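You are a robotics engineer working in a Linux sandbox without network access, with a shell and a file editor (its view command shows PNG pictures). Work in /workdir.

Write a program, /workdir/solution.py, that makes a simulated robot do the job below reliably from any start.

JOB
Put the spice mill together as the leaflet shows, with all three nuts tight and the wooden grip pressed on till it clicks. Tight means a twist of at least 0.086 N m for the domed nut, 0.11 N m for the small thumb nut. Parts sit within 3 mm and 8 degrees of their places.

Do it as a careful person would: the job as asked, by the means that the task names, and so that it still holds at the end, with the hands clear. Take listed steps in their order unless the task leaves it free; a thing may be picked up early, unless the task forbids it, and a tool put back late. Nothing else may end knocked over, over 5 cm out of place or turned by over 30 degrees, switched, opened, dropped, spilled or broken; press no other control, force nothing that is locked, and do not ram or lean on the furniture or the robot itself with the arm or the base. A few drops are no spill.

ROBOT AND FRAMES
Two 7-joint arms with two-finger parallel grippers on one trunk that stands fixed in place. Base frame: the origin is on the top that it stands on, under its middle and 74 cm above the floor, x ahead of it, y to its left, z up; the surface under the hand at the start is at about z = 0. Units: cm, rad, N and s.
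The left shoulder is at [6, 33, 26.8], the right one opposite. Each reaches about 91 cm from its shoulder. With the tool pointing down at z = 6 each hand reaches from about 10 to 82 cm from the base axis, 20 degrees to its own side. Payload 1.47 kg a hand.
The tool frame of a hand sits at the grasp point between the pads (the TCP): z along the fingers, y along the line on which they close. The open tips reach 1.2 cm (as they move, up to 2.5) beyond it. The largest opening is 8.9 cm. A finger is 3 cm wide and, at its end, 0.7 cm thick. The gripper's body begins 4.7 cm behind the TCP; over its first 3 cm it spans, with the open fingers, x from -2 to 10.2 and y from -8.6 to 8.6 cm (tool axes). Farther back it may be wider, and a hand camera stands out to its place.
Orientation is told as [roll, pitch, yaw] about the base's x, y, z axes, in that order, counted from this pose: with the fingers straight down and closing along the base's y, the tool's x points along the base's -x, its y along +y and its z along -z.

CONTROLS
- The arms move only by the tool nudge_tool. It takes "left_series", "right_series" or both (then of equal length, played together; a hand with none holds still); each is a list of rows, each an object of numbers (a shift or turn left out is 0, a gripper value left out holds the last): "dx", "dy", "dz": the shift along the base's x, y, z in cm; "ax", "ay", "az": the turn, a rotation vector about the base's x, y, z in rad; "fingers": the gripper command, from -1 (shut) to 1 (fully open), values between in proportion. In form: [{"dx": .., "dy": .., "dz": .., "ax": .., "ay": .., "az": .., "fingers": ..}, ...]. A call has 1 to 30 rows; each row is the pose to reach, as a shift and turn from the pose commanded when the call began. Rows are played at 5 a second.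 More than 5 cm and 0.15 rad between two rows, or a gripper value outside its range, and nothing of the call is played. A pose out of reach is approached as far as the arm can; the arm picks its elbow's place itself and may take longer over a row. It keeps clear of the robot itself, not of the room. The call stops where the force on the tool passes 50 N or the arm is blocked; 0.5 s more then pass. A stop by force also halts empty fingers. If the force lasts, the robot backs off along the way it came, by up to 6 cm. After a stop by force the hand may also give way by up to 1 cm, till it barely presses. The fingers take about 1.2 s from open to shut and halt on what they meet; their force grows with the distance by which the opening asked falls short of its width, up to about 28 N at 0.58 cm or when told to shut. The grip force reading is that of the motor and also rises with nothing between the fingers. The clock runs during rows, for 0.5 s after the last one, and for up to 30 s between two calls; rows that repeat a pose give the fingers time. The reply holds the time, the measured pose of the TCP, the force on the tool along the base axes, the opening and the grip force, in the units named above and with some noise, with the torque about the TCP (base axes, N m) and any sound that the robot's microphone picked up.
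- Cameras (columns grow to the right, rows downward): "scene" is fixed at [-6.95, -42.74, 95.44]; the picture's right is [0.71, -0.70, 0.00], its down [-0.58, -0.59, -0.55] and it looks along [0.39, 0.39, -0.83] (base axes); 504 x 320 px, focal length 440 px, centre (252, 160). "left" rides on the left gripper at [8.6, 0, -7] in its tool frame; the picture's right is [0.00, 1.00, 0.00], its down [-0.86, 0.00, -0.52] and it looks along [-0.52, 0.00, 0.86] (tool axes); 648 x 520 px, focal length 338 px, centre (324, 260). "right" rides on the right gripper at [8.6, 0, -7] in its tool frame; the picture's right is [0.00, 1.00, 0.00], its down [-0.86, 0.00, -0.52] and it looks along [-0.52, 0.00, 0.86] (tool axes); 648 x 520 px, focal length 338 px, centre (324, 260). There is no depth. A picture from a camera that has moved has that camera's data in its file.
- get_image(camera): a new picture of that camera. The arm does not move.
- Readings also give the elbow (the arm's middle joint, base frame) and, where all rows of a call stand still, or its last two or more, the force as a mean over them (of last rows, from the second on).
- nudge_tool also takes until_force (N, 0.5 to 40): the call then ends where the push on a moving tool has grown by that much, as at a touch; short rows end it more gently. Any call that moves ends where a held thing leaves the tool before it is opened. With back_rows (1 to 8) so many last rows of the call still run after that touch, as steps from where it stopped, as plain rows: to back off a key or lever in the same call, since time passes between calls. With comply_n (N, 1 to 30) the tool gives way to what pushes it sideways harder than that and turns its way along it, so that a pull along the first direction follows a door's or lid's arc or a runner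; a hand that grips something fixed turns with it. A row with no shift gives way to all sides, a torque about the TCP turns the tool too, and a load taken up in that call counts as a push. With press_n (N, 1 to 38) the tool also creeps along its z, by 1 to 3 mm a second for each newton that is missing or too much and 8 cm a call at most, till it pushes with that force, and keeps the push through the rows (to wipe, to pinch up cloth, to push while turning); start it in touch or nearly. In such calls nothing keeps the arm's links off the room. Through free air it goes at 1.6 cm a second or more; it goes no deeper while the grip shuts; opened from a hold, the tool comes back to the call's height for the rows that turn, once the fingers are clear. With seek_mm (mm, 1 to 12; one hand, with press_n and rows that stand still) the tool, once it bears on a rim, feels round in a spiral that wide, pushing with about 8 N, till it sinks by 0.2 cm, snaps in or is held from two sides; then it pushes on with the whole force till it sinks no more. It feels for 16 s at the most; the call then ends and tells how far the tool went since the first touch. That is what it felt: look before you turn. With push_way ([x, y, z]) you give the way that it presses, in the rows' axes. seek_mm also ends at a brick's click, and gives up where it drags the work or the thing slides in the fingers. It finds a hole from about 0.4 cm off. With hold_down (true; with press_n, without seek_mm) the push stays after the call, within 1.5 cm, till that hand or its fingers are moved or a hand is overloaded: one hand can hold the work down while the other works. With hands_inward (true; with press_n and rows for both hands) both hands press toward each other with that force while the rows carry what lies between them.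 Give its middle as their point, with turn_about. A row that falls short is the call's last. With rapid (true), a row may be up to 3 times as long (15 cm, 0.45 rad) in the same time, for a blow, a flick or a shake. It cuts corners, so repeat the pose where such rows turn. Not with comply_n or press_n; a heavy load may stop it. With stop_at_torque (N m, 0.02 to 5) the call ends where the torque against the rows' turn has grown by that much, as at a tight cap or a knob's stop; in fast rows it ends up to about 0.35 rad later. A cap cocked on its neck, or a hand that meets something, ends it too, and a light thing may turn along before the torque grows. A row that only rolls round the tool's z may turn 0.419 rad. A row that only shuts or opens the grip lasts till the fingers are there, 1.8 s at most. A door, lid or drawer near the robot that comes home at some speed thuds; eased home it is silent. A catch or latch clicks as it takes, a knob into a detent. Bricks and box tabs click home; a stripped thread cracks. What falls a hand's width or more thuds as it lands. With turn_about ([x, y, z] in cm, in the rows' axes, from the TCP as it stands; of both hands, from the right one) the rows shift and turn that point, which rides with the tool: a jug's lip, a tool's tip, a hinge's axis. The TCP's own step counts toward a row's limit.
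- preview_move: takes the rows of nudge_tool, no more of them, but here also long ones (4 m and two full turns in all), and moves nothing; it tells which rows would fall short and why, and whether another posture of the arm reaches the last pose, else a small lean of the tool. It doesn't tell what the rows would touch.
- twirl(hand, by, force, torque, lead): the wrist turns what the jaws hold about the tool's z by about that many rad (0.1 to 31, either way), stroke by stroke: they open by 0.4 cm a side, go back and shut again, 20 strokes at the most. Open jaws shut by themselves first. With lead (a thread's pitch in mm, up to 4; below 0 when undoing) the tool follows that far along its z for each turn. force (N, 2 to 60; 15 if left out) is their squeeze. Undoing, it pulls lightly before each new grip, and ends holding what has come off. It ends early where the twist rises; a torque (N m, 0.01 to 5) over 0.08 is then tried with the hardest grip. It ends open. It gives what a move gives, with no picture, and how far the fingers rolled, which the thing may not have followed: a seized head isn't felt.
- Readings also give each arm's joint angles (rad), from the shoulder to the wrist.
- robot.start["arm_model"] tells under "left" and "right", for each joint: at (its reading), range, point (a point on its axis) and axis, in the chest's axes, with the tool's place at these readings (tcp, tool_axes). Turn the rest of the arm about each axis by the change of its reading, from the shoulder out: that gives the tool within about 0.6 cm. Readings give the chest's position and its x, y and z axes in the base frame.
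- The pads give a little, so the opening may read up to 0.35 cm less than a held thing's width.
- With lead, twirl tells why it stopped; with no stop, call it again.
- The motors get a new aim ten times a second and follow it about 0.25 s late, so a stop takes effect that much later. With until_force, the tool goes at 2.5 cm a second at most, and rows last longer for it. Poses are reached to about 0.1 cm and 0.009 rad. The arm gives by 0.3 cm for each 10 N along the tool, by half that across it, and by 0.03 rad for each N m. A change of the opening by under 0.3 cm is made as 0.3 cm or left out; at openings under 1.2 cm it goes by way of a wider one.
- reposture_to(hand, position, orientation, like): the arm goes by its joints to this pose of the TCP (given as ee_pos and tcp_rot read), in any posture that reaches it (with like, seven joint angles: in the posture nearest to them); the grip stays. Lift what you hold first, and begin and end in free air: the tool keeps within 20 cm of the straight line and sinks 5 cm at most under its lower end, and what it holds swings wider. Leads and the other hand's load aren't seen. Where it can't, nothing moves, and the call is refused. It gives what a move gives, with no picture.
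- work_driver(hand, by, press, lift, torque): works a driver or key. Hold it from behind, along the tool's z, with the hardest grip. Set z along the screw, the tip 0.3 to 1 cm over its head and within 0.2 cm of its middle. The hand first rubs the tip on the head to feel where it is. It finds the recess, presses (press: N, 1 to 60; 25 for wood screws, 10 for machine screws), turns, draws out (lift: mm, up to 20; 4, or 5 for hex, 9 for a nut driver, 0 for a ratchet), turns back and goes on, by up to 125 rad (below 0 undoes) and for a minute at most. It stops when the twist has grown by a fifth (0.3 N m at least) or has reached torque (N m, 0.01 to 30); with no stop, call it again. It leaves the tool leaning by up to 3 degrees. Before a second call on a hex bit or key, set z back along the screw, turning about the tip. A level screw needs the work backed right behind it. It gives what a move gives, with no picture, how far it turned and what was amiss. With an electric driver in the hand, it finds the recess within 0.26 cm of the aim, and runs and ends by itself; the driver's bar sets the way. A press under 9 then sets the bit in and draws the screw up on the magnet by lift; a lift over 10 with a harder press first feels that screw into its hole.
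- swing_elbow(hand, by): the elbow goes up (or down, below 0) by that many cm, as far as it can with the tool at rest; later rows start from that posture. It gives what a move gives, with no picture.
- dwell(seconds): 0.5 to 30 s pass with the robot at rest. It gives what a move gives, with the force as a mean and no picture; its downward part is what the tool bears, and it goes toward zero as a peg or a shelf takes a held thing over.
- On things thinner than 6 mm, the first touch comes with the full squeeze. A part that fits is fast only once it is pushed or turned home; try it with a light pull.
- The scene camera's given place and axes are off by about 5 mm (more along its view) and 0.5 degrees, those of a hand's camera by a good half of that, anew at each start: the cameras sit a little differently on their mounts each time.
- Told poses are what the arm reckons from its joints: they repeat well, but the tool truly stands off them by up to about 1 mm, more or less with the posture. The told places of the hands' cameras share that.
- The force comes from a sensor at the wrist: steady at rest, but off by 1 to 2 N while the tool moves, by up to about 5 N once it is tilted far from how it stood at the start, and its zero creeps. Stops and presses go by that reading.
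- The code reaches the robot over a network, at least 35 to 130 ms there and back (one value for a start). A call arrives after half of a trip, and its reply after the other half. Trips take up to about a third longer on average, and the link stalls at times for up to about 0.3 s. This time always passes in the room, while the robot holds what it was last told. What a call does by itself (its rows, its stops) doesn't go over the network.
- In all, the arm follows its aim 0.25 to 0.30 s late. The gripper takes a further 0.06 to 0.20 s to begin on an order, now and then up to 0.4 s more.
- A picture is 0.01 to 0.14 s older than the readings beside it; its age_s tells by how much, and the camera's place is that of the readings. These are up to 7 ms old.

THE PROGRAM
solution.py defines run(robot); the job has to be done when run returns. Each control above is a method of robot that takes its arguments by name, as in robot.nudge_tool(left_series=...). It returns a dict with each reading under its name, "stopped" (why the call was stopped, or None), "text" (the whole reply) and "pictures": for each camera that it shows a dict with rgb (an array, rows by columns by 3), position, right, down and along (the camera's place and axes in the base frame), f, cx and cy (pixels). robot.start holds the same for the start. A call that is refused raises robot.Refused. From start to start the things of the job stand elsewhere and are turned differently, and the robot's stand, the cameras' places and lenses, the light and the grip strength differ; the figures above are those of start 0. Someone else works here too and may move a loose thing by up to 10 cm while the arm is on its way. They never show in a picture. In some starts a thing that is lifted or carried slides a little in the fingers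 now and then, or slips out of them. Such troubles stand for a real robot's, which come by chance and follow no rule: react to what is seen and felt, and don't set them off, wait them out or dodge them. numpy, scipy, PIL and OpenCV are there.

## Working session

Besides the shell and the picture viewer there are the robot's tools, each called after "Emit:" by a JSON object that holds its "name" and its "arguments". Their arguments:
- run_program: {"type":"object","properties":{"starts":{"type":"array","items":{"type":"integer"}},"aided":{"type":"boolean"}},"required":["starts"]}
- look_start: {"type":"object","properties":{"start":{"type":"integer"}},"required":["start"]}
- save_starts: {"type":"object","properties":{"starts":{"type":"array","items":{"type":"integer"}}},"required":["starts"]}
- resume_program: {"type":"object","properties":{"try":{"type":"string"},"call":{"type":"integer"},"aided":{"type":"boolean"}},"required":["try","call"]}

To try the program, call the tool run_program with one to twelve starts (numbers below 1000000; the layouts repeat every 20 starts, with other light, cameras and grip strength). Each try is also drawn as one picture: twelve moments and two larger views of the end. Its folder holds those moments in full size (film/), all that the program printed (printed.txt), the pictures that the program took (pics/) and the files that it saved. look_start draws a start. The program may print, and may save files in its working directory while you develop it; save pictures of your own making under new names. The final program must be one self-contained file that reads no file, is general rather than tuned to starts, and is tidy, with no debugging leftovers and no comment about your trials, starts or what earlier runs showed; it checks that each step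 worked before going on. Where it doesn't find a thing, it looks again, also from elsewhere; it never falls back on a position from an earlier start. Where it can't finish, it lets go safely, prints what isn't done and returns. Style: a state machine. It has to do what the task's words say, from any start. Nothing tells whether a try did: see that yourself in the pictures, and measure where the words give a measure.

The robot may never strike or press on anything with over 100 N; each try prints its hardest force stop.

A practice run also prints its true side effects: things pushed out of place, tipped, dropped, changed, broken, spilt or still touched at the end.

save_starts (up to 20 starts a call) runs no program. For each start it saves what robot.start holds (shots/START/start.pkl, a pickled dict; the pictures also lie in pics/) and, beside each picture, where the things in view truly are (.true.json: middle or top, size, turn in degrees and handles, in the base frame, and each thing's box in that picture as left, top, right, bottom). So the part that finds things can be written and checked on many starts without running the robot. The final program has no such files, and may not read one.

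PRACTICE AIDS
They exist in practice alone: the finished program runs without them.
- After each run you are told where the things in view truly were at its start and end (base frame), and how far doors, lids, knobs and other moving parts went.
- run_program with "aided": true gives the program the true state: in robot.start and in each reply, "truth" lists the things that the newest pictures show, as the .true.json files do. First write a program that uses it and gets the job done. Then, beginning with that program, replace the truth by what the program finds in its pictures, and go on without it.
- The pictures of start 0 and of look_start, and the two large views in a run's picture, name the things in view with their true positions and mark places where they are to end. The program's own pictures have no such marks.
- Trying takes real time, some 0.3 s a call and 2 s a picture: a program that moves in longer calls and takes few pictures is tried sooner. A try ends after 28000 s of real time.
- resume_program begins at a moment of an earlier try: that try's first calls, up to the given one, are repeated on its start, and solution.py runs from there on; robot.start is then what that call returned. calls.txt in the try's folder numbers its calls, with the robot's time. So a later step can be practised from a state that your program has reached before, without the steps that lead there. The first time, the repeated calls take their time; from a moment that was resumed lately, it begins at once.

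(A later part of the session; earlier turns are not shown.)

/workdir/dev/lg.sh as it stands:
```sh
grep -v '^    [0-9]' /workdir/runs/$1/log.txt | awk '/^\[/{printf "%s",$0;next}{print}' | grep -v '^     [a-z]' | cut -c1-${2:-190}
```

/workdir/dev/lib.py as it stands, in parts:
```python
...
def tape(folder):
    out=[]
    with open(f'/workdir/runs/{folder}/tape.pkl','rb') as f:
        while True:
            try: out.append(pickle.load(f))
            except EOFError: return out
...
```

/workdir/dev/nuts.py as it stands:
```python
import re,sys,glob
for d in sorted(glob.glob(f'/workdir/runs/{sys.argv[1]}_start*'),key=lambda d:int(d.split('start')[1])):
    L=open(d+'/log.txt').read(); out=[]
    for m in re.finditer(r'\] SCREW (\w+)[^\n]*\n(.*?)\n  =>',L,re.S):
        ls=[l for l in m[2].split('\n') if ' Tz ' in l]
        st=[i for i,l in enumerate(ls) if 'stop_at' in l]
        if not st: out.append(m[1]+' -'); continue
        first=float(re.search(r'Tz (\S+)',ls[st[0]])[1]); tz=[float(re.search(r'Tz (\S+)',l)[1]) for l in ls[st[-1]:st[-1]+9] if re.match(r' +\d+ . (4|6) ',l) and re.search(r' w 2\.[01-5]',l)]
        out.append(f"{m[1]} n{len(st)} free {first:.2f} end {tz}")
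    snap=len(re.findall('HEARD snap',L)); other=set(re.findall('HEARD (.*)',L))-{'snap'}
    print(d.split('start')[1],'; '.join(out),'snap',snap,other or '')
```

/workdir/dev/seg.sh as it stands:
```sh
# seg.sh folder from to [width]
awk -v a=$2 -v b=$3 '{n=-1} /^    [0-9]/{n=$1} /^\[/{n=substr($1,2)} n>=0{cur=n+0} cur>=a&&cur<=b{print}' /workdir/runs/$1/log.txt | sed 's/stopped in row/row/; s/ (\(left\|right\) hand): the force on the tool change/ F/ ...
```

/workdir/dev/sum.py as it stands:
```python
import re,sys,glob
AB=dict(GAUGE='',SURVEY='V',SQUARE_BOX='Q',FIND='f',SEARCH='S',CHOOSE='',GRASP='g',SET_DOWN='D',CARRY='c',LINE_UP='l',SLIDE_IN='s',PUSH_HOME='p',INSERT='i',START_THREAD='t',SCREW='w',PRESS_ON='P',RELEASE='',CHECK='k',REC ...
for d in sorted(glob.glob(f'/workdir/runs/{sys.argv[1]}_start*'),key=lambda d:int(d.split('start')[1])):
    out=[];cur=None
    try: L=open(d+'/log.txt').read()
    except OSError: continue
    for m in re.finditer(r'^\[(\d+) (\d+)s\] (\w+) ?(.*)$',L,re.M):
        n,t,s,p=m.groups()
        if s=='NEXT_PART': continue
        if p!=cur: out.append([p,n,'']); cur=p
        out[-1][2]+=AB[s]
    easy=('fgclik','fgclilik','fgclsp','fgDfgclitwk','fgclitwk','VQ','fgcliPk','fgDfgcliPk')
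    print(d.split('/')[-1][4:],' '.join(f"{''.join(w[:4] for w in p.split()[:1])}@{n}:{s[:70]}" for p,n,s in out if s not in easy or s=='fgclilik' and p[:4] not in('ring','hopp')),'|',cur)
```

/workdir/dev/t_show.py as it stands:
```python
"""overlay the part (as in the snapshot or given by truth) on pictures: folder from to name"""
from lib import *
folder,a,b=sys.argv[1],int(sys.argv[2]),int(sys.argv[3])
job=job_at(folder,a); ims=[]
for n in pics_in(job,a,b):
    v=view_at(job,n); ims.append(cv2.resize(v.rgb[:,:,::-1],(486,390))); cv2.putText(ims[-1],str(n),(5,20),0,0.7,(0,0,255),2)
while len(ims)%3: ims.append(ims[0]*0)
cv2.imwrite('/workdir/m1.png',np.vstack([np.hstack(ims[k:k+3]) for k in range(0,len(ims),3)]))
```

Emit:
{"name": "run_program", "arguments": {"starts": [121,123,126,127,128,130,131,133,134,136,137,138], "aided": true}}

```text
start 121: the program ran to its end; ended at 1975 s after 1003 calls; force stops 0; side effects: spice knob on the floor; picture: runs/033_start121/film.png
truly, at the start (base frame, cm): spice mill box middle [38.3, 11.4, 4.8], turned -100.0 degrees; spice drawer middle [25.6, 30.5, 2.4], turned -90.0 degrees; mill spindle middle [41.5, 29.3, 7.4], turned -90.0 degrees; cone burr middle [45.3, 33.0, 1.8], turned -178.0 degrees; ring burr middle [42.5, 46.2, 1.8], turned 88.0 degrees; red hopper middle [28.0, 42.0, 3.3], turned 0.0 degrees; hopper cover middle [35.4, -13.8, 2.1], turned -176.0 degrees; spacer collar middle [33.0, -2.3, 1.3], turned 93.0 degrees; iron crank middle [46.3, -4.0, 2.1], turned -170.0 degrees; crank washer middle [22.5, -5.0, 2.0], turned -90.0 degrees; small thumb nut middle [25.6, -14.8, 1.8], turned 22.0 degrees; small thumb nut middle [8.1, -20.8, 1.0], turned 69.0 degrees; domed nut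 middle [37.5, -24.7, 1.5], turned 10.0 degrees; wooden crank grip middle [45.4, -17.1, 2.1], turned -20.0 degrees; crank board middle [32.5, -12.5, 1.3], turned -90.0 degrees; spice mill leaflet middle [58.0, 21.0, 13.3], turned -90.0 degrees
truly, at the end (base frame, cm): spice mill box middle [38.3, 11.2, 4.8], turned -100.0 degrees; spice drawer middle [36.2, 11.5, 2.8], turned -100.0 degrees; mill spindle middle [38.2, 11.2, 11.5], turned -100.0 degrees; red hopper middle [38.2, 11.3, 10.5], turned -100.0 degrees; hopper cover middle [38.2, 11.2, 13.7], turned -59.0 degrees; spacer collar middle [38.2, 11.2, 15.5], turned -84.0 degrees; iron crank middle [37.5, 7.0, 16.9], turned -100.0 degrees; crank washer middle [22.5, -5.2, 1.9], turned -91.0 degrees; small thumb nut middle [36.9, 4.5, 9.5], turned -28.0 degrees; small thumb nut middle [39.4, 17.9, 9.5], turned 9.0 degrees; domed nut middle [37.3, -24.5, 1.5], turned 17.0 degrees; burr board middle [32.5, 36.5, 1.9], turned -90.0 degrees
CARRY: the cover slipped out
GRASP: the fingers did not close on the washer
CHOOSE: no way to grasp the washer
CHOOSE: no way to grasp the washer
CHOOSE: no way to grasp the washer
CHOOSE: no way to grasp the washer
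CHOOSE: no way to grasp the washer
CHOOSE: no way to grasp the washer
CHOOSE: no way to grasp the washer
CHOOSE: no way to grasp the washer
CHOOSE: no way to grasp the washer
CHOOSE: no way to grasp the washer
CHOOSE: no way to grasp the washer
CHOOSE: no way to grasp the washer
CHOOSE: no way to grasp the washer
Not done: washer, domed nut, grip.

start 123: the program ran to its end; ended at 1664 s after 864 calls; force stops 0; side effects: none; picture: runs/033_start123/film.png
truly, at the start (base frame, cm): spice mill box middle [35.5, 11.9, 4.8], turned -96.0 degrees; spice drawer middle [25.6, 30.5, 2.4], turned -90.0 degrees; mill spindle middle [41.5, 29.3, 7.4], turned -90.0 degrees; cone burr middle [43.1, 33.6, 1.8], turned -166.0 degrees; ring burr middle [41.5, 43.5, 1.8], turned -90.0 degrees; red hopper middle [28.0, 42.0, 3.3], turned 0.0 degrees; hopper cover middle [30.4, -15.2, 2.1], turned -16.0 degrees; spacer collar middle [47.3, -16.4, 1.0], turned -121.0 degrees; iron crank middle [42.6, -8.5, 2.0], turned -18.0 degrees; crank washer middle [22.5, -5.0, 2.0], turned -90.0 degrees; small thumb nut middle [20.9, -15.8, 1.8], turned 130.0 degrees; small thumb nut middle [21.2, -29.8, 1.0], turned -121.0 degrees; domed nut middle [36.4, -0.4, 1.5], turned 71.0 degrees; wooden crank grip middle [40.2, -25.4, 1.3], turned -152.0 degrees; spice mill leaflet middle [58.0, 21.0, 13.3], turned -90.0 degrees; burr board middle [32.5, 36.5, 1.9], turned -90.0 degrees
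truly, at the end (base frame, cm): spice mill box middle [35.6, 12.1, 4.8], turned -96.0 degrees; spice drawer middle [33.5, 12.3, 2.8], turned -95.0 degrees; red hopper middle [35.5, 12.1, 10.5], turned 84.0 degrees; hopper cover middle [35.5, 12.0, 13.7], turned -102.0 degrees; iron crank middle [35.3, 7.8, 17.2], turned -92.0 degrees; small thumb nut middle [36.2, 18.8, 9.5], turned -36.0 degrees; small thumb nut middle [34.8, 5.3, 9.5], turned -117.0 degrees; domed nut middle [35.5, 12.0, 18.5], turned 140.0 degrees; wooden crank grip middle [35.2, 3.5, 18.3], turned -167.0 degrees; burr board middle [32.5, 36.5, 1.9], turned -90.0 degrees
START_THREAD: the domed nut did not find its thread
The spice mill is put together.

start 126: the program ran to its end; ended at 1499 s after 790 calls; force stops 0; side effects: none; picture: runs/033_start126/film.png
truly, at the start (base frame, cm): spice mill box middle [37.9, 13.8, 4.8], turned -88.0 degrees; spice drawer middle [25.6, 30.5, 2.4], turned -90.0 degrees; mill spindle middle [41.5, 29.3, 7.4], turned -90.0 degrees; cone burr middle [44.0, 35.7, 1.8], turned 35.0 degrees; ring burr middle [43.3, 43.1, 1.8], turned -90.0 degrees; red hopper middle [28.0, 42.0, 3.3], turned 0.0 degrees; hopper cover middle [31.3, -2.9, 2.1], turned -5.0 degrees; spacer collar middle [44.0, -15.3, 1.3], turned 0.0 degrees; iron crank middle [44.8, -21.6, 2.0], turned -29.0 degrees; crank washer middle [22.5, -5.0, 2.0], turned -90.0 degrees; small thumb nut middle [19.1, -14.6, 1.8], turned -88.0 degrees; small thumb nut middle [31.1, -30.5, 1.0], turned 142.0 degrees; domed nut middle [22.5, -10.5, 1.9], turned -90.0 degrees; wooden crank grip middle [41.9, -2.0, 2.1], turned 144.0 degrees; spice mill leaflet middle [58.0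, 21.0, 13.3], turned -90.0 degrees; crank board middle [32.5, -12.5, 1.3], turned -90.0 degrees
truly, at the end (base frame, cm): spice mill box middle [38.1, 13.9, 4.8], turned -87.0 degrees; spice drawer middle [36.1, 13.7, 2.8], turned -87.0 degrees; red hopper middle [38.1, 13.9, 10.5], turned 93.0 degrees; hopper cover middle [38.1, 13.9, 13.7], turned -31.0 degrees; iron crank middle [38.4, 9.6, 17.2], turned -86.0 degrees; small thumb nut middle [38.4, 7.1, 9.5], turned 29.0 degrees; small thumb nut middle [37.7, 20.7, 9.5], turned 138.0 degrees; domed nut middle [38.1, 13.8, 18.5], turned 112.0 degrees; wooden crank grip middle [38.7, 5.3, 18.3], turned -76.0 degrees; burr board middle [32.5, 36.5, 1.9], turned -90.0 degrees
The spice mill is put together.

start 127: the program ran to its end; ended at 2043 s after 1026 calls; force stops 0; side effects: none; picture: runs/033_start127/film.png
truly, at the start (base frame, cm): spice mill box middle [35.4, 2.7, 4.8], turned -90.0 degrees; spice drawer middle [33.3, 19.4, 2.4], turned 23.0 degrees; mill spindle middle [41.5, 19.3, 7.4], turned -90.0 degrees; cone burr middle [41.5, 26.5, 1.8], turned -90.0 degrees; ring burr middle [41.5, 33.5, 1.8], turned -90.0 degrees; red hopper middle [28.0, 32.0, 3.3], turned 0.0 degrees; hopper cover middle [33.0, -28.0, 2.1], turned -90.0 degrees; spacer collar middle [47.2, -31.9, 1.0], turned -77.0 degrees; iron crank middle [43.5, -15.8, 2.8], turned 41.0 degrees; crank washer middle [22.5, -15.0, 2.0], turned -90.0 degrees; domed nut middle [24.7, -20.7, 1.9], turned -55.0 degrees; wooden crank grip middle [42.5, -27.0, 2.1], turned 112.0 degrees; spice mill leaflet middle [58.0, 11.0, 13.3], turned -90.0 degrees; crank board middle [32.5, -22.5, 1.3], turned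 -90.0 degrees; burr board middle [32.5, 26.5, 1.9], turned -90.0 degrees; yellow napkin middle [59.1, 47.2, 2.1], its own corners [[64.1, 57.1, 0.6], [58.9, 49.1, 0.1], [58.2, 37.3, 0.1], [59.7, 49.0, 6.4]], 17% lying open
truly, at the end (base frame, cm): spice mill box middle [35.4, 2.7, 4.8], turned -90.0 degrees; spice drawer middle [33.3, 2.6, 2.8], turned -90.0 degrees; red hopper middle [35.4, 2.8, 10.5], turned -90.0 degrees; hopper cover middle [35.4, 2.7, 13.7], turned -34.0 degrees; spacer collar middle [35.4, 2.7, 15.5], turned -8.0 degrees; iron crank middle [35.6, -1.5, 17.2], turned -88.0 degrees; crank washer middle [35.5, 2.7, 17.2], turned -108.0 degrees; small thumb nut middle [35.3, -4.1, 9.5], turned 105.0 degrees; small thumb nut middle [35.3, 9.5, 9.5], turned -121.0 degrees; domed nut middle [35.5, 2.7, 18.5], turned 162.0 degrees; wooden crank grip middle [35.8, -5.8, 18.4], turned -47.0 degrees; burr board middle [32.5, 26.5, 1.9], turned -90.0 degrees
GRASP: the right thumb nut slipped out
GRASP: the fingers did not close on the right thumb nut
SET_DOWN: the right thumb nut slipped out
GRASP: refused: it found no way there; nothing moved
GRASP: the right thumb nut slipped out
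CARRY: the domed nut slipped out
GRASP: the left arm fell short
START_THREAD: the domed nut did not find its thread
PRESS_ON: the right hand was stopped: stopped in row 3 (right hand): the held thing left the tool; the commanded pose is now the measured one
The spice mill is put together.

start 128: the program ran to its end; ended at 1723 s after 894 calls; force stops 0; side effects: none; picture: runs/033_start128/film.png
truly, at the start (base frame, cm): spice mill box middle [32.1, 0.1, 4.8], turned -91.0 degrees; spice drawer middle [20.6, 20.5, 2.4], turned -90.0 degrees; mill spindle middle [36.5, 19.3, 7.4], turned -90.0 degrees; cone burr middle [38.7, 25.9, 1.8], turned 33.0 degrees; ring burr middle [36.5, 33.5, 1.8], turned -90.0 degrees; red hopper middle [23.0, 32.0, 3.3], turned 0.0 degrees; hopper cover middle [29.7, -31.4, 2.1], turned 14.0 degrees; spacer collar middle [38.9, -13.7, 1.3], turned -51.0 degrees; iron crank middle [35.8, -20.5, 2.0], turned -169.0 degrees; crank washer middle [17.5, -15.0, 2.0], turned -90.0 degrees; small thumb nut middle [13.7, -22.0, 1.8], turned -176.0 degrees; small thumb nut middle [16.0, -27.2, 1.8], turned -79.0 degrees; domed nut middle [17.5, -20.5, 1.9], turned -90.0 degrees; wooden crank grip middle [23.8, -22.8, 2.1], turned -33.0 degrees; spice mill leaflet middle [53.0, 11.0, 13.3], turned -90.0 degrees; crank board middle [27.5, -22.5, 1.3], turned -90.0 degrees
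truly, at the end (base frame, cm): spice mill box middle [32.1, 0.1, 4.8], turned -91.0 degrees; spice drawer middle [30.0, 0.2, 2.8], turned -91.0 degrees; ring burr middle [32.0, 0.1, 8.2], turned 89.0 degrees; red hopper middle [32.0, 0.2, 10.5], turned -91.0 degrees; hopper cover middle [32.0, 0.2, 13.7], turned 63.0 degrees; spacer collar middle [32.0, 0.2, 15.5], turned -105.0 degrees; iron crank middle [32.1, -4.0, 17.2], turned -88.0 degrees; crank washer middle [32.0, 0.2, 17.2], turned -85.0 degrees; small thumb nut middle [32.2, 6.9, 9.5], turned -2.0 degrees; small thumb nut middle [31.9, -6.7, 9.5], turned 80.0 degrees; domed nut middle [31.9, 0.2, 18.4], turned -60.0 degrees; wooden crank grip middle [32.2, -8.3, 18.4], turned 15.0 degrees; burr board middle [27.5, 26.5, 1.9], turned -90.0 degrees
The spice mill is put together.

start 130: the program ran to its end; ended at 1612 s after 811 calls; force stops 0; side effects: none; picture: runs/033_start130/film.png
truly, at the start (base frame, cm): spice mill box middle [31.0, 2.6, 4.8], turned -85.0 degrees; spice drawer middle [20.6, 20.5, 2.4], turned -90.0 degrees; mill spindle middle [36.5, 19.3, 7.4], turned -90.0 degrees; cone burr middle [39.4, 23.6, 1.8], turned 146.0 degrees; ring burr middle [36.5, 33.5, 1.8], turned -90.0 degrees; red hopper middle [23.0, 32.0, 3.3], turned 0.0 degrees; hopper cover middle [27.2, -24.6, 2.1], turned 11.0 degrees; spacer collar middle [31.0, -11.7, 1.3], turned 26.0 degrees; iron crank middle [38.7, -16.8, 2.8], turned -5.0 degrees; crank washer middle [17.5, -15.0, 2.0], turned -90.0 degrees; domed nut middle [42.8, -28.1, 1.5], turned 72.0 degrees; wooden crank grip middle [39.0, -8.0, 1.3], turned 35.0 degrees; spice mill leaflet middle [53.0, 11.0,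 13.3], turned -90.0 degrees; crank board middle [27.5, -22.5, 1.3], turned -90.0 degrees; burr board middle [27.5, 26.5, 1.9], turned -90.0 degrees
truly, at the end (base frame, cm): spice mill box middle [31.2, 3.0, 4.8], turned -84.0 degrees; spice drawer middle [29.1, 2.9, 2.8], turned -84.0 degrees; red hopper middle [31.1, 3.1, 10.5], turned 96.0 degrees; hopper cover middle [31.1, 3.0, 13.7], turned 51.0 degrees; spacer collar middle [31.1, 3.0, 15.5], turned -63.0 degrees; iron crank middle [31.7, -1.2, 17.2], turned -82.0 degrees; crank washer middle [31.0, 3.0, 17.2], turned 165.0 degrees; small thumb nut middle [31.8, -3.8, 9.5], turned 103.0 degrees; small thumb nut middle [30.3, 9.8, 9.5], turned -111.0 degrees; domed nut middle [31.0, 3.0, 18.4], turned 1.0 degrees; wooden crank grip middle [32.3, -5.4, 18.3], turned 143.0 degrees; burr board middle [27.5, 26.5, 1.9], turned -90.0 degrees
SET_DOWN: the right arm fell short
The spice mill is put together.

start 131: the program ran to its end; ended at 1956 s after 961 calls; force stops 0; side effects: none; picture: runs/033_start131/film.png
truly, at the start (base frame, cm): spice mill box middle [34.3, 9.1, 4.8], turned -89.0 degrees; spice drawer middle [20.6, 25.5, 2.4], turned -90.0 degrees; mill spindle middle [36.5, 24.3, 7.4], turned -90.0 degrees; cone burr middle [32.1, 22.1, 1.8], turned -3.0 degrees; ring burr middle [36.1, 33.9, 1.8], turned -50.0 degrees; red hopper middle [23.0, 37.0, 3.3], turned 0.0 degrees; hopper cover middle [28.0, -23.0, 2.1], turned -90.0 degrees; spacer collar middle [42.0, -11.1, 1.1], turned 73.0 degrees; iron crank middle [34.5, -12.1, 2.7], turned -134.0 degrees; crank washer middle [17.5, -10.0, 2.0], turned -90.0 degrees; small thumb nut middle [17.5, -20.8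, 1.8], turned -90.0 degrees; small thumb nut middle [1.4, -21.1, 1.0], turned -135.0 degrees; domed nut middle [24.4, -12.0, 1.9], turned -149.0 degrees; wooden crank grip middle [35.4, -23.7, 2.1], turned 8.0 degrees; spice mill leaflet middle [53.0, 16.0, 13.3], turned -90.0 degrees; crank board middle [27.5, -17.5, 1.3], turned -90.0 degrees
truly, at the end (base frame, cm): spice mill box middle [34.4, 9.0, 4.8], turned -90.0 degrees; spice drawer middle [32.3, 9.0, 2.8], turned -90.0 degrees; red hopper middle [34.3, 9.1, 10.5], turned 90.0 degrees; hopper cover middle [34.3, 9.0, 13.7], turned -55.0 degrees; spacer collar middle [34.3, 9.0, 15.5], turned 135.0 degrees; iron crank middle [34.4, 4.8, 17.2], turned -89.0 degrees; small thumb nut middle [34.4, 2.2, 9.5], turned 84.0 degrees; small thumb nut middle [34.3, 15.8, 9.5], turned -36.0 degrees; domed nut middle [34.3, 9.0, 18.4], turned -105.0 degrees; wooden crank grip middle [34.5, 0.5, 18.4], turned -89.0 degrees; burr board middle [27.5, 31.5, 1.9], turned -90.0 degrees
CARRY: the ring slipped out
INSERT: the ring does not go in
GRASP: the left arm fell short
GRASP: the left arm fell short
The spice mill is put together.

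start 133: the program ran to its end; ended at 1567 s after 797 calls; force stops 0; side effects: none; picture: runs/033_start133/film.png
truly, at the start (base frame, cm): spice mill box middle [34.7, 2.3, 4.8], turned -175.0 degrees; spice drawer middle [25.6, 20.5, 2.4], turned -90.0 degrees; mill spindle middle [41.5, 19.3, 7.4], turned -90.0 degrees; cone burr middle [37.3, 16.0, 1.8], turned 125.0 degrees; ring burr middle [42.1, 31.6, 1.8], turned 12.0 degrees; red hopper middle [28.0, 32.0, 3.3], turned 0.0 degrees; hopper cover middle [36.2, -22.4, 2.1], turned 2.0 degrees; spacer collar middle [30.3, -10.9, 1.0], turned 43.0 degrees; iron crank middle [43.7, -13.8, 2.0], turned 14.0 degrees; small thumb nut middle [17.1, -23.3, 1.0], turned 116.0 degrees; small thumb nut middle [24.3, -37.4, 1.0], turned -122.0 degrees; domed nut middle [27.6, -24.3, 1.9], turned 159.0 degrees; wooden crank grip middle [35.3, -30.8, 2.1], turned -140.0 degrees; spice mill leaflet middle [58.2, 12.5, 13.3], turned -89.0 degrees; crank board middle [32.5, -22.5, 1.3], turned -90.0 degrees; burr board middle [32.5, 26.5, 1.9], turned -90.0 degrees
truly, at the end (base frame, cm): spice mill box middle [35.1, 1.8, 4.8], turned -89.0 degrees; spice drawer middle [33.0, 1.8, 2.8], turned -89.0 degrees; red hopper middle [35.0, 1.9, 10.5], turned 91.0 degrees; hopper cover middle [35.0, 1.9, 13.7], turned 15.0 degrees; spacer collar middle [35.0, 1.9, 15.5], turned -162.0 degrees; iron crank middle [35.2, -2.3, 17.2], turned -87.0 degrees; crank washer middle [35.1, 1.9, 17.2], turned 135.0 degrees; small thumb nut middle [35.1, -5.0, 9.5], turned -158.0 degrees; small thumb nut middle [34.8, 8.6, 9.5], turned 143.0 degrees; domed nut middle [35.0, 1.9, 18.4], turned 149.0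 degrees; wooden crank grip middle [35.4, -6.6, 18.4], turned -42.0 degrees; burr board middle [32.5, 26.5, 1.9], turned -90.0 degrees
The spice mill is put together.

start 134: the program ran to its end; ended at 1843 s after 906 calls; force stops 0; side effects: none; picture: runs/033_start134/film.png
truly, at the start (base frame, cm): spice mill box middle [36.0, 2.7, 4.8], turned -86.0 degrees; spice drawer middle [25.6, 20.5, 2.4], turned -90.0 degrees; mill spindle middle [41.5, 19.3, 7.4], turned -90.0 degrees; cone burr middle [36.4, 18.2, 1.8], turned 45.0 degrees; ring burr middle [41.5, 33.5, 1.8], turned -90.0 degrees; red hopper middle [28.0, 32.0, 3.3], turned 0.0 degrees; hopper cover middle [33.0, -28.0, 2.1], turned -90.0 degrees; spacer collar middle [33.8, -11.0, 1.1], turned -74.0 degrees; iron crank middle [40.6, -19.5, 2.0], turned -25.0 degrees; crank washer middle [22.5, -15.0, 2.0], turned -90.0 degrees; small thumb nut middle [14.5, -23.6, 1.0], turned 135.0 degrees; small thumb nut middle [17.8, -38.4, 1.0], turned 73.0 degrees; domed nut middle [31.7, -20.8, 1.9], turned -138.0 degrees; wooden crank grip middle [39.1, -37.5, 1.3], turned -104.0 degrees; spice mill leaflet middle [58.1, 11.5, 13.3], turned -90.0 degrees; burr board middle [32.5, 26.5, 1.9], turned -90.0 degrees
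truly, at the end (base frame, cm): spice mill box middle [36.0, 2.7, 4.8], turned -86.0 degrees; spice drawer middle [33.9, 2.6, 2.8], turned -86.0 degrees; red hopper middle [35.9, 2.8, 10.5], turned 93.0 degrees; hopper cover middle [35.9, 2.7, 13.7], turned -33.0 degrees; spacer collar middle [35.9, 2.7, 15.5], turned -17.0 degrees; iron crank middle [36.5, -1.5, 17.2], turned -82.0 degrees; crank washer middle [35.9, 2.7, 17.2], turned 157.0 degrees; small thumb nut middle [35.5, 9.4, 9.5], turned -46.0 degrees; small thumb nut middle [36.4, -4.1, 9.5], turned -34.0 degrees; domed nut middle [35.9, 2.7, 18.4], turned -119.0 degrees; wooden crank grip middle [37.0, -5.7, 18.4], turned -104.0 degrees; burr board middle [32.5, 26.5, 1.9], turned -90.0 degrees
GRASP: the cone slipped out
GRASP: the ring slipped out
SET_DOWN: refused: it found no way there; nothing moved
CARRY: the collar slipped out
PRESS_ON: the right hand was stopped: stopped in row 4 (right hand): the held thing left the tool; the commanded pose is now the measured one
The spice mill is put together.

start 136: the program ran to its end; ended at 1747 s after 877 calls; force stops 0; side effects: none; picture: runs/033_start136/film.png
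truly, at the start (base frame, cm): spice mill box middle [32.0, 7.0, 4.8], turned -88.0 degrees; spice drawer middle [20.6, 25.5, 2.4], turned -90.0 degrees; mill spindle middle [36.5, 24.3, 7.4], turned -90.0 degrees; cone burr middle [31.6, 26.4, 1.8], turned 17.0 degrees; ring burr middle [37.9, 34.1, 1.8], turned -78.0 degrees; red hopper middle [23.0, 37.0, 3.3], turned 0.0 degrees; hopper cover middle [28.0, -23.0, 2.1], turned -90.0 degrees; spacer collar middle [33.1, -14.4, 1.3], turned 51.0 degrees; iron crank middle [32.7, -5.6, 1.8], turned -169.0 degrees; crank washer middle [17.5, -10.0, 2.0], turned -90.0 degrees; small thumb nut middle [20.9, -20.8, 1.8], turned -120.0 degrees; small thumb nut middle [20.7, -35.2, 1.0], turned -125.0 degrees; domed nut middle [23.1, -14.5, 1.9], turned -64.0 degrees; wooden crank grip middle [40.0, -28.0, 2.1], turned -121.0 degrees; spice mill leaflet middle [53.0, 16.0, 13.3], turned -89.0 degrees; crank board middle [27.5, -17.5, 1.3], turned -90.0 degrees
truly, at the end (base frame, cm): spice mill box middle [31.9, 6.8, 4.8], turned -88.0 degrees; spice drawer middle [29.8, 6.6, 2.8], turned -88.0 degrees; red hopper middle [31.9, 6.9, 10.5], turned -88.0 degrees; hopper cover middle [31.9, 6.8, 13.7], turned -54.0 degrees; spacer collar middle [31.9, 6.8, 15.5], turned -1.0 degrees; iron crank middle [32.2, 2.6, 17.2], turned -87.0 degrees; small thumb nut middle [31.6, 13.6, 9.5], turned 83.0 degrees; small thumb nut middle [32.0, 0.0, 9.5], turned 145.0 degrees; domed nut middle [31.9, 6.8, 18.5], turned -158.0 degrees; wooden crank grip middle [32.4, -1.7, 18.4], turned -42.0 degrees; burr board middle [27.5, 31.5, 1.9], turned -90.0 degrees
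START_THREAD: the domed nut did not find its thread
The spice mill is put together.

start 137: the program ran to its end; ended at 1651 s after 849 calls; force stops 0; side effects: none; picture: runs/033_start137/film.png
truly, at the start (base frame, cm): spice mill box middle [39.1, 0.5, 4.8], turned -83.0 degrees; spice drawer middle [25.6, 20.5, 2.4], turned -90.0 degrees; mill spindle middle [41.5, 19.3, 7.4], turned -90.0 degrees; cone burr middle [41.0, 23.8, 1.8], turned 8.0 degrees; ring burr middle [35.9, 15.6, 1.8], turned 96.0 degrees; red hopper middle [38.7, 35.4, 3.3], turned -171.0 degrees; hopper cover middle [33.1, -23.2, 2.1], turned -17.0 degrees; spacer collar middle [43.0, -34.0, 1.1], turned -176.0 degrees; iron crank middle [41.0, -13.0, 2.0], turned 8.0 degrees; crank washer middle [22.5, -15.0, 2.0], turned -90.0 degrees; small thumb nut middle [7.8, -21.2, 1.0], turned -144.0 degrees; small thumb nut middle [30.9, -32.0, 1.8], turned -159.0 degrees; domed nut middle [22.5, -20.5, 1.9], turned -90.0 degrees; wooden crank grip middle [45.0, -18.6, 2.1], turned -109.0 degrees; spice mill leaflet middle [58.4, 12.0, 13.3], turned -90.0 degrees; crank board middle [32.5, -22.5, 1.3], turned -90.0 degrees
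truly, at the end (base frame, cm): spice mill box middle [39.1, 0.6, 4.8], turned -83.0 degrees; spice drawer middle [37.0, 0.3, 2.8], turned -83.0 degrees; ring burr middle [38.9, 0.6, 8.2], turned -81.0 degrees; red hopper middle [39.0, 0.6, 10.5], turned 97.0 degrees; hopper cover middle [39.0, 0.6, 13.7], turned 30.0 degrees; spacer collar middle [39.0, 0.6, 15.5], turned 131.0 degrees; iron crank middle [39.5, -3.6, 17.2], turned -82.0 degrees; crank washer middle [38.9, 0.6, 17.2], turned -117.0 degrees; small thumb nut middle [38.1, 7.3, 9.5], turned -83.0 degrees; small thumb nut middle [39.8, -6.2, 9.5], turned -62.0 degrees; domed nut middle [39.0, 0.5, 18.4], turned 32.0 degrees; wooden crank grip middle [40.1, -7.9, 18.3], turned -38.0 degrees; burr board middle [32.5, 26.5, 1.9], turned -90.0 degrees
CARRY: the crank slipped out
The spice mill is put together.

start 138: the program ran to its end; ended at 1745 s after 852 calls; force stops 0; side effects: none; picture: runs/033_start138/film.png
truly, at the start (base frame, cm): spice mill box middle [37.0, -18.2, 4.8], turned -91.0 degrees; spice drawer middle [25.6, 0.5, 2.4], turned -90.0 degrees; mill spindle middle [41.5, -0.7, 7.4], turned -90.0 degrees; cone burr middle [34.3, -5.3, 1.5], turned 91.0 degrees; ring burr middle [41.4, 15.9, 1.8], turned 68.0 degrees; red hopper middle [28.0, 12.0, 3.3], turned 0.0 degrees; hopper cover middle [27.7, -45.4, 2.1], turned 149.0 degrees; spacer collar middle [46.9, -53.2, 1.0], turned -149.0 degrees; iron crank middle [33.2, -31.8, 2.0], turned 166.0 degrees; crank washer middle [22.5, -35.0, 2.0], turned -90.0 degrees; small thumb nut middle [11.9, -44.6, 1.0], turned 56.0 degrees; small thumb nut middle [7.8, -54.3, 1.0], turned 122.0 degrees;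 domed nut middle [41.9, -51.4, 1.9], turned 49.0 degrees; wooden crank grip middle [37.9, -39.4, 2.1], turned 82.0 degrees; spice mill leaflet middle [58.0, -9.0, 13.3], turned -90.0 degrees; burr board middle [32.5, 6.5, 1.9], turned -90.0 degrees
truly, at the end (base frame, cm): spice mill box middle [36.9, -18.2, 4.8], turned -92.0 degrees; spice drawer middle [34.8, -18.1, 2.8], turned -92.0 degrees; red hopper middle [36.8, -18.1, 10.5], turned 88.0 degrees; hopper cover middle [36.8, -18.2, 13.7], turned -158.0 degrees; spacer collar middle [36.8, -18.2, 15.5], turned -94.0 degrees; iron crank middle [36.9, -22.4, 17.2], turned -89.0 degrees; crank washer middle [36.8, -18.2, 17.2], turned -119.0 degrees; small thumb nut middle [36.6, -25.0, 9.5], turned -124.0 degrees; small thumb nut middle [37.0, -11.4, 9.5], turned -93.0 degrees; domed nut middle [36.8, -18.2, 18.4], turned 132.0 degrees; wooden crank grip middle [37.0, -26.7, 18.4], turned 12.0 degrees; crank board middle [32.5, -42.5, 1.3], turned -90.0 degrees
GRASP: the left thumb nut slipped out
The spice mill is put together.
```

```bash
cd /workdir; python dev/sum.py 033 2>&1 | cut -c1-300; python dev/nuts.py 033 | cut -c1-230; bash dev/lg.sh 033_start121 200 | grep " cover \| washer" | sed 's/cpu [0-9.]*//' | cut -c1-160 | head -40
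```

```text
start121 ring@159:fgclililik cove@458:fgc!fgclik wash@597:fg!fSf!f!f!f!f!f!f!fSfSfSfSfSfSf!f!f!f!f!fSf!fSfS | washer
start123 hopp@212:fgclililik dome@633:fgDfgclit!clitwk grip@781:fgclilikPk | grip
start126 hopp@220:fgfgclilik grip@727:fgclikPk | grip
start127 draw@29:fgDfgclsp righ@263:fg!fg!fgDfgD!fSfg!fgDfg!fgclitwk dome@723:fgDfgc!fSfgDfg!fgDfgclit!clitwk grip@965:fgclikP!k | grip
start128 hopp@204:fgDfgclilik grip@754:fgclikkSfgDfgclikPk | grip
start130 hopp@209:fgDfgclilik righ@270:fgD!Dfgclitwk grip@750:fgclikPk | grip
start131 draw@29:fgfgDfgclsp ring@197:fgc!fgclilili!clilik hopp@315:fgDfgclilik grip@840:fg!fg!fgDfgclikPk | grip
start133 @0:VQQ grip@742:fgclikPk | grip
start134 cone@114:fg!fgDfgclik ring@193:fg!fgclilik left@411:fgD!DfgDfgclitwk coll@585:fgc!fgclik grip@816:fgDfgclikP!k | grip
start136 draw@29:fgDfgclsp hopp@240:fgDfgclilik cran@581:fgDfgclik dome@676:fgDfgclit!clitwk grip@813:fgclikPk | grip
start137 cone@121:fgfSfgDfgclik cran@588:fgc!fgclik grip@784:fgclikPk | grip
start138 left@360:fg!fgDfgDfgclitwk coll@554:fSfgclik grip@795:fgclikPk | grip
121 right n18 free 0.03 end [-0.02, 0.04, 0.05, 0.07, 0.04, 0.17]; left n18 free -0.02 end [-0.07, 0.08, 0.05, 0.08, 0.11, 0.13, 0.1, 0.16, 0.22] snap 0 {'thud, thud, thud, thud', 'thud'}
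123 right n19 free 0.02 end [-0.1, 0.13, 0.2]; left n20 free 0.03 end [-0.07, 0.07, 0.16, 0.13, 0.11, 0.19]; domed n18 free 0.00 end [-0.13, -0.01, 0.18] snap 1 
126 right n18 free 0.03 end [-0.1, 0.08, 0.21]; left n19 free -0.02 end [-0.22, 0.14, 0.17, 0.23]; domed n19 free 0.02 end [-0.13, 0.0, 0.2] snap 1 
127 right n18 free 0.02 end [-0.02, 0.1, 0.03, 0.05, 0.11, 0.1, 0.17]; left n18 free 0.03 end [-0.09, 0.15, 0.08, 0.19]; domed n18 free 0.01 end [-0.03, 0.0, 0.2] snap 1 {'thud'}
128 right n18 free 0.02 end [-0.14, 0.14, 0.14, 0.16, 0.23]; left n19 free 0.02 end [-0.12, 0.15, 0.21]; domed n18 free 0.03 end [-0.05, 0.04, 0.2] snap 1 {'thud'}
130 right n19 free 0.05 end [-0.1, 0.12, 0.16, 0.18, 0.19]; left n18 free 0.03 end [-0.01, 0.18, 0.16, 0.1, 0.19]; domed n18 free 0.03 end [0.0, 0.02, 0.2] snap 1 
131 right n18 free 0.03 end [-0.04, 0.15, 0.15, 0.16, 0.21]; left n18 free 0.03 end [-0.13, 0.12, 0.18, 0.11, 0.08, 0.26]; domed n18 free 0.00 end [-0.14, 0.01, 0.19] snap 1 
133 right n18 free 0.01 end [-0.14, 0.12, 0.13, 0.14, 0.14, 0.17]; left n19 free -0.01 end [-0.17, 0.13, 0.12, 0.06, 0.11, 0.09, 0.14]; domed n18 free 0.03 end [-0.08, 0.01, 0.17] snap 1 
134 right n18 free 0.00 end [-0.04, 0.09, 0.09, 0.13, 0.15, 0.23]; left n19 free -0.01 end [-0.19, 0.11, 0.15]; domed n18 free -0.01 end [-0.12, -0.01, 0.12, 0.11, 0.13, 0.14] snap 1 
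136 right n18 free 0.02 end [-0.14, 0.09, 0.22]; left n18 free 0.04 end [-0.08, 0.07, 0.12, 0.11, 0.17, 0.09, 0.13, 0.22]; domed n18 free 0.01 end [-0.07, -0.01, 0.17] snap 1 
137 right n18 free 0.02 end [-0.12, 0.03, 0.07, 0.04, 0.14, 0.19]; left n19 free -0.01 end [-0.08, 0.17]; domed n18 free 0.01 end [-0.06, 0.01, 0.19] snap 1 {'thud'}
138 right n18 free 0.02 end [-0.11, 0.08, 0.15, 0.16, 0.18]; left n18 free 0.03 end [-0.13, 0.13, 0.15, 0.2]; domed n18 free 0.00 end [-0.08, 0.0, 0.12, 0.12, 0.14, 0.14, 0.15] snap 1 
[458 903s] FIND cover  => CHOOSE  cover at [ 35.28 -13.82   2.1 ] tilt 0 yaw 124 | err [-0.12 -0.02 -0.  ] tilt 0 yaw -86
[465 914s] CHOOSE cover  => GRASP  right seat True cost 0.0 x 0.0 lean 0.00 aside 0 depth 0.6 open 4.1 drop 0.00
[465 914s] GRASP cover  => CARRY  cover at [ 35.28 -13.89   5.6 ] tilt 0 yaw 124 | err [-0.12 -0.09  3.5 ] tilt 0 yaw -86
[472 928s] CARRY cover  => TROUBLE the cover slipped out  cover at [ 35.27 -13.87  19.33] tilt 0 yaw 124 | err [-0.13 -0.07 17.23] tilt 0 yaw -86
[473 930s] RECOVER cover  => FIND  cover at [ 35.27 -13.87  19.33] tilt 0 yaw 124 | err [-0.13 -0.07 17.23] tilt 0 yaw -86
[475 934s] FIND cover  => CHOOSE  cover at [ 35.19 -13.84   2.1 ] tilt 0 yaw -171 | err [-0.11 -0.04 -0.  ] tilt 0 yaw -85
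[480 941s] CHOOSE cover  => GRASP  right seat True cost 0.3 x 0.0 lean 0.00 aside 0 depth 0.6 open 4.1 drop 0.00
[480 941s] GRASP cover  => CARRY  cover at [ 35.19 -13.82   5.53] tilt 0 yaw -171 | err [-0.11 -0.02  3.43] tilt 0 yaw -85
[487 959s] CARRY cover  => LINE_UP  cover at [38.09 11.09 23.35] tilt 0 yaw -55 | err [-0.01 -0.11  0.15] tilt 1 yaw 31
[493 972s] LINE_UP cover  => INSERT  cover at [38.18 11.13 20.14] tilt 0 yaw -56 | err [-0.02 -0.17  0.14] tilt 0 yaw 30
[498 978s] INSERT cover  => RELEASE  cover at [38.13 11.14 13.86] tilt 0 yaw -56 | err [-0.07 -0.16 -6.14] tilt 0 yaw 30
[500 988s] RELEASE cover  => CHECK  cover at [38.13 11.14 13.86] tilt 0 yaw -56 | err [-0.07 -0.16 -6.14] tilt 0 yaw 30
[504 994s] CHECK cover  => NEXT_PART  cover at [38.14 11.15 13.73] tilt 0 yaw -55 | err [-0.06 -0.15  0.03] tilt 0 yaw 31
[507 997s] NEXT_PART cover  => FIND 
[597 1161s] FIND washer  => CHOOSE  washer at [22.53 -5.02  2.19] tilt 2 yaw 89 | err [ 0.03 -0.02  0.19] tilt 0 yaw 0
[605 1175s] CHOOSE washer  => GRASP  left seat True cost 0.9 x 0.0 lean 0.00 aside 0 depth 0.15 open 3.4 drop 0.35
[605 1175s] GRASP washer  => TROUBLE the fingers did not close on the washer  washer at [22.49 -5.01  2.2 ] tilt 2 yaw 89 | err [-0.01 -0.01  0.2 ] tilt 0 yaw 0
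[611 1189s] RECOVER washer  => FIND  washer at [22.49 -5.01  2.2 ] tilt 2 yaw 89 | err [-0.01 -0.01  0.2 ] tilt 0 yaw 0
[613 1194s] FIND washer  => SEARCH  washer: unknown
[618 1199s] SEARCH washer  => FIND  washer at [  7.81 -27.48   0.57] tilt 50 yaw -7 | err [-14.69 -22.28  -1.33] tilt 91 yaw -1
[626 1208s] FIND washer  => CHOOSE  washer at [ 11.88 -32.21   0.21] tilt 56 yaw -174 | err [-10.62 -27.01  -1.69] tilt 91 yaw -1
[636 1229s] CHOOSE washer  => TROUBLE no way to grasp the washer  washer at [ 11.88 -32.21   0.21] tilt 56 yaw -174 | err [-10.62 -27.01  -1.69] tilt 91 yaw -1
[636 1229s] RECOVER washer  => FIND  washer at [ 11.88 -32.21   0.21] tilt 56 yaw -174 | err [-10.62 -27.01  -1.69] tilt 91 yaw -1
[638 1236s] FIND washer  => CHOOSE  washer at [ 11.93 -31.27   0.49] tilt 66 yaw -169 | err [-10.57 -26.07  -1.41] tilt 91 yaw -1
[645 1247s] CHOOSE washer  => TROUBLE no way to grasp the washer  washer at [ 11.93 -31.27   0.49] tilt 66 yaw -169 | err [-10.57 -26.07  -1.41] tilt 91 yaw -1
[645 1247s] RECOVER washer  => FIND  washer at [ 11.93 -31.27   0.49] tilt 66 yaw -169 | err [-10.57 -26.07  -1.41] tilt 91 yaw -1
[647 1254s] FIND washer  => CHOOSE  washer at [ 12.25 -35.27   1.03] tilt 55 yaw 160 | err [-10.25 -30.07  -0.87] tilt 91 yaw -1
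[656 1271s] CHOOSE washer  => TROUBLE no way to grasp the washer  washer at [ 12.25 -35.27   1.03] tilt 55 yaw 160 | err [-10.25 -30.07  -0.87] tilt 91 yaw -1
[656 1271s] RECOVER washer  => FIND  washer at [ 12.25 -35.27   1.03] tilt 55 yaw 160 | err [-10.25 -30.07  -0.87] tilt 91 yaw -1
[658 1280s] FIND washer  => CHOOSE  washer at [  8.   -27.61  -0.1 ] tilt 55 yaw -117 | err [-14.5  -22.41  -2.  ] tilt 91 yaw -1
[665 1292s] CHOOSE washer  => TROUBLE no way to grasp the washer  washer at [  8.   -27.61  -0.1 ] tilt 55 yaw -117 | err [-14.5  -22.41  -2.  ] tilt 91 yaw -1
[665 1292s] RECOVER washer  => FIND  washer at [  8.   -27.61  -0.1 ] tilt 55 yaw -117 | err [-14.5  -22.41  -2.  ] tilt 91 yaw -1
[667 1298s] FIND washer  => CHOOSE  washer at [  8.49 -27.61   0.32] tilt 49 yaw -118 | err [-14.01 -22.41  -1.58] tilt 91 yaw -1
[676 1317s] CHOOSE washer  => TROUBLE no way to grasp the washer  washer at [  8.49 -27.61   0.32] tilt 49 yaw -118 | err [-14.01 -22.41  -1.58] tilt 91 yaw -1
[676 1317s] RECOVER washer  => FIND  washer at [  8.49 -27.61   0.32] tilt 49 yaw -118 | err [-14.01 -22.41  -1.58] tilt 91 yaw -1
[678 1324s] FIND washer  => CHOOSE  washer at [ 12.12 -31.11   0.7 ] tilt 55 yaw -166 | err [-10.38 -25.91  -1.2 ] tilt 91 yaw -1
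[685 1334s] CHOOSE washer  => TROUBLE no way to grasp the washer  washer at [ 12.12 -31.11   0.7 ] tilt 55 yaw -166 | err [-10.38 -25.91  -1.2 ] tilt 91 yaw -1
[685 1334s] RECOVER washer  => FIND  washer at [ 12.12 -31.11   0.7 ] tilt 55 yaw -166 | err [-10.38 -25.91  -1.2 ] tilt 91 yaw -1
[687 1343s] FIND washer  => CHOOSE  washer at [ 12.45 -35.08   1.18] tilt 55 yaw 162 | err [-10.05 -29.88  -0.72] tilt 91 yaw -1
[696 1360s] CHOOSE washer  => TROUBLE no way to grasp the washer  washer at [ 12.45 -35.08   1.18] tilt 55 yaw 162 | err [-10.05 -29.88  -0.72] tilt 91 yaw -1
```

View /workdir/runs/033_start121/film.png

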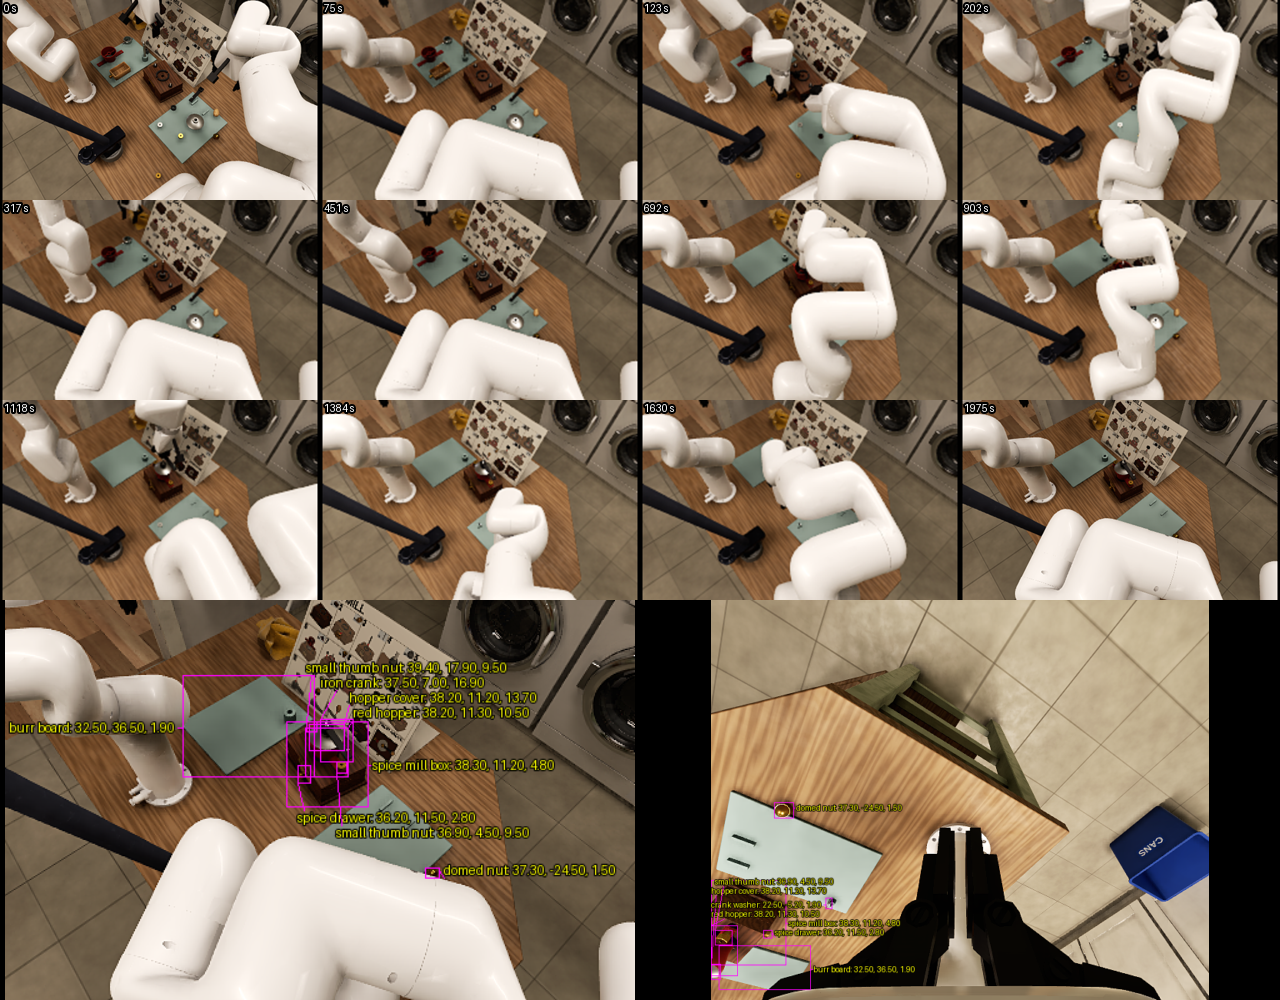

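```bash
cd /workdir; export OMP_NUM_THREADS=1 OPENBLAS_NUM_THREADS=1; bash dev/seg.sh 033_start121 597 618 140; grep -n "HEARD" runs/033_start121/log.txt | cut -c1-200; python - <<'E'
import pickle
f=open('/workdir/runs/033_start121/tape.pkl','rb'); last=None
while True:
    try: e=pickle.load(f)
    except EOFError: break
    if e[1]=='get_image':
        for t in e[3].get('truth') or []:
            if 'grip' in t['name'] and (t['centre'],t['tilt'])!=last: last=(t['centre'],t['tilt']); print(e[0],last,t['yaw'])
E
cd dev; python t_show.py 033_start121 597 618 2>&1 | tail -3
```

```text
597 r reposture_to  p 19.97,-55.00,32.02 r -0.00,0.00,2.15 w 0.00 F 0.1,0.1,0.1 Tz 0.000
  => NEXT_PART cpu 0.8 crank at [37.43  7.02 17.  ] tilt 5 yaw -100 | err [-0.07  0.02  0.1 ] tilt 5 yaw -10
[597 1161s] NEXT_PART crank
  => FIND cpu 0.0
[597 1161s] FIND washer
598 l reposture_to  p 22.44,-5.54,21.98 r -0.00,-0.08,1.40 w 4.98 F 0.2,0.1,0.6 Tz 0.030
599 l 6  p 22.19,-5.64,13.33 r 0.00,-0.08,1.40 w 4.98 F 0.4,0.5,0.4 Tz 0.020
600 l 2  p 22.19,-5.64,13.32 r 0.00,-0.08,1.40 w 0.46 F 0.3,0.3,0.3 Tz 0.020
602 l reposture_to  p 25.25,-5.04,12.99 r 0.00,-0.28,-3.14 w 0.46 F 0.3,-0.1,0.4 Tz 0.000
604 l reposture_to  p 20.42,-3.33,13.27 r 0.00,-0.28,-0.70 w 0.46 F 0.7,0.8,-0.2 Tz -0.020
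  => CHOOSE cpu 1.0 washer at [22.53 -5.02  2.19] tilt 2 yaw 89 | err [ 0.03 -0.02  0.19] tilt 0 yaw 0
[605 1175s] CHOOSE washer
  => GRASP cpu 2.4 left seat True cost 0.9 x 0.0 lean 0.00 aside 0 depth 0.15 open 3.4 drop 0.35
[605 1175s] GRASP washer
606 l reposture_to  p 22.57,-5.02,8.41 r 0.00,0.03,1.55 w 0.42 F 0.3,0.3,0.1 Tz 0.020
607 l 2  p 22.56,-5.03,8.40 r 0.00,0.03,1.55 w 3.38 F 0.3,0.5,-0.2 Tz 0.020
609 l 3 uf=20 p 22.46,-4.88,8.38 r 0.00,0.04,1.55 w 3.38 F 0.4,0.4,0.1 Tz 0.020
610 l 16 uf=4 p 22.50,-4.95,4.50 r 0.00,0.04,1.55 w 3.38 F 0.4,0.6,0.2 Tz 0.020
611 l 2  p 22.38,-5.00,4.85 r 0.00,0.04,1.55 w 1.22 F -3.3,2.8,7.7 Tz 0.020
  => TROUBLE the fingers did not close on the washer cpu 0.1 washer at [22.49 -5.01  2.2 ] tilt 2 yaw 89 | err [-0.01 -0.01  0.2 ] tilt 0 ya
[611 1189s] RECOVER washer
612 l 2  p 22.51,-5.05,5.02 r -0.01,0.04,1.55 w 2.01 F 0.3,0.2,0.3 Tz 0.020 HEARD thud, thud, thud, thud
613 l 11 uf=8 p 22.48,-4.99,9.56 r 0.00,0.04,1.55 w 2.01 F 0.3,0.3,0.2 Tz 0.020
  => FIND cpu 0.0 washer at [22.49 -5.01  2.2 ] tilt 2 yaw 89 | err [-0.01 -0.01  0.2 ] tilt 0 yaw 0
[613 1194s] FIND washer
614 l reposture_to  p 22.92,-7.77,13.28 r 0.00,-0.28,1.75 w 2.01 F -0.2,0.0,0.8 Tz 0.000
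615 l 2  p 22.92,-7.77,13.27 r 0.00,-0.28,1.75 w 0.42 F -0.1,0.0,0.5 Tz 0.010
617 l reposture_to  p 25.30,-5.04,13.28 r -0.00,-0.28,-3.14 w 0.42 F -0.1,-0.1,0.7 Tz 0.000
  => SEARCH cpu 0.6 washer: unknown
[618 1199s] SEARCH washer
650:    473 r 8  p 35.26,-13.87,22.05 r -0.00,0.00,2.16 w 0.00 F 0.4,-0.3,-0.1 Tz -0.010 STOP stopped in row 8 (right hand): the held thing left the tool; HEARD thud
853:    612 l 2  p 22.51,-5.05,5.02 r -0.01,0.04,1.55 w 2.01 F 0.3,0.2,0.3 Tz 0.020 HEARD thud, thud, thud, thud
4 ([45.4, -17.1, 2.1], 90) -20.0
289 ([45.5, -17.2, 2.1], 90) -52.0
478 ([45.6, -17.2, 2.1], 90) -52.0
616 ([35.1, -77.9, -72.7], 90) 100.0
```

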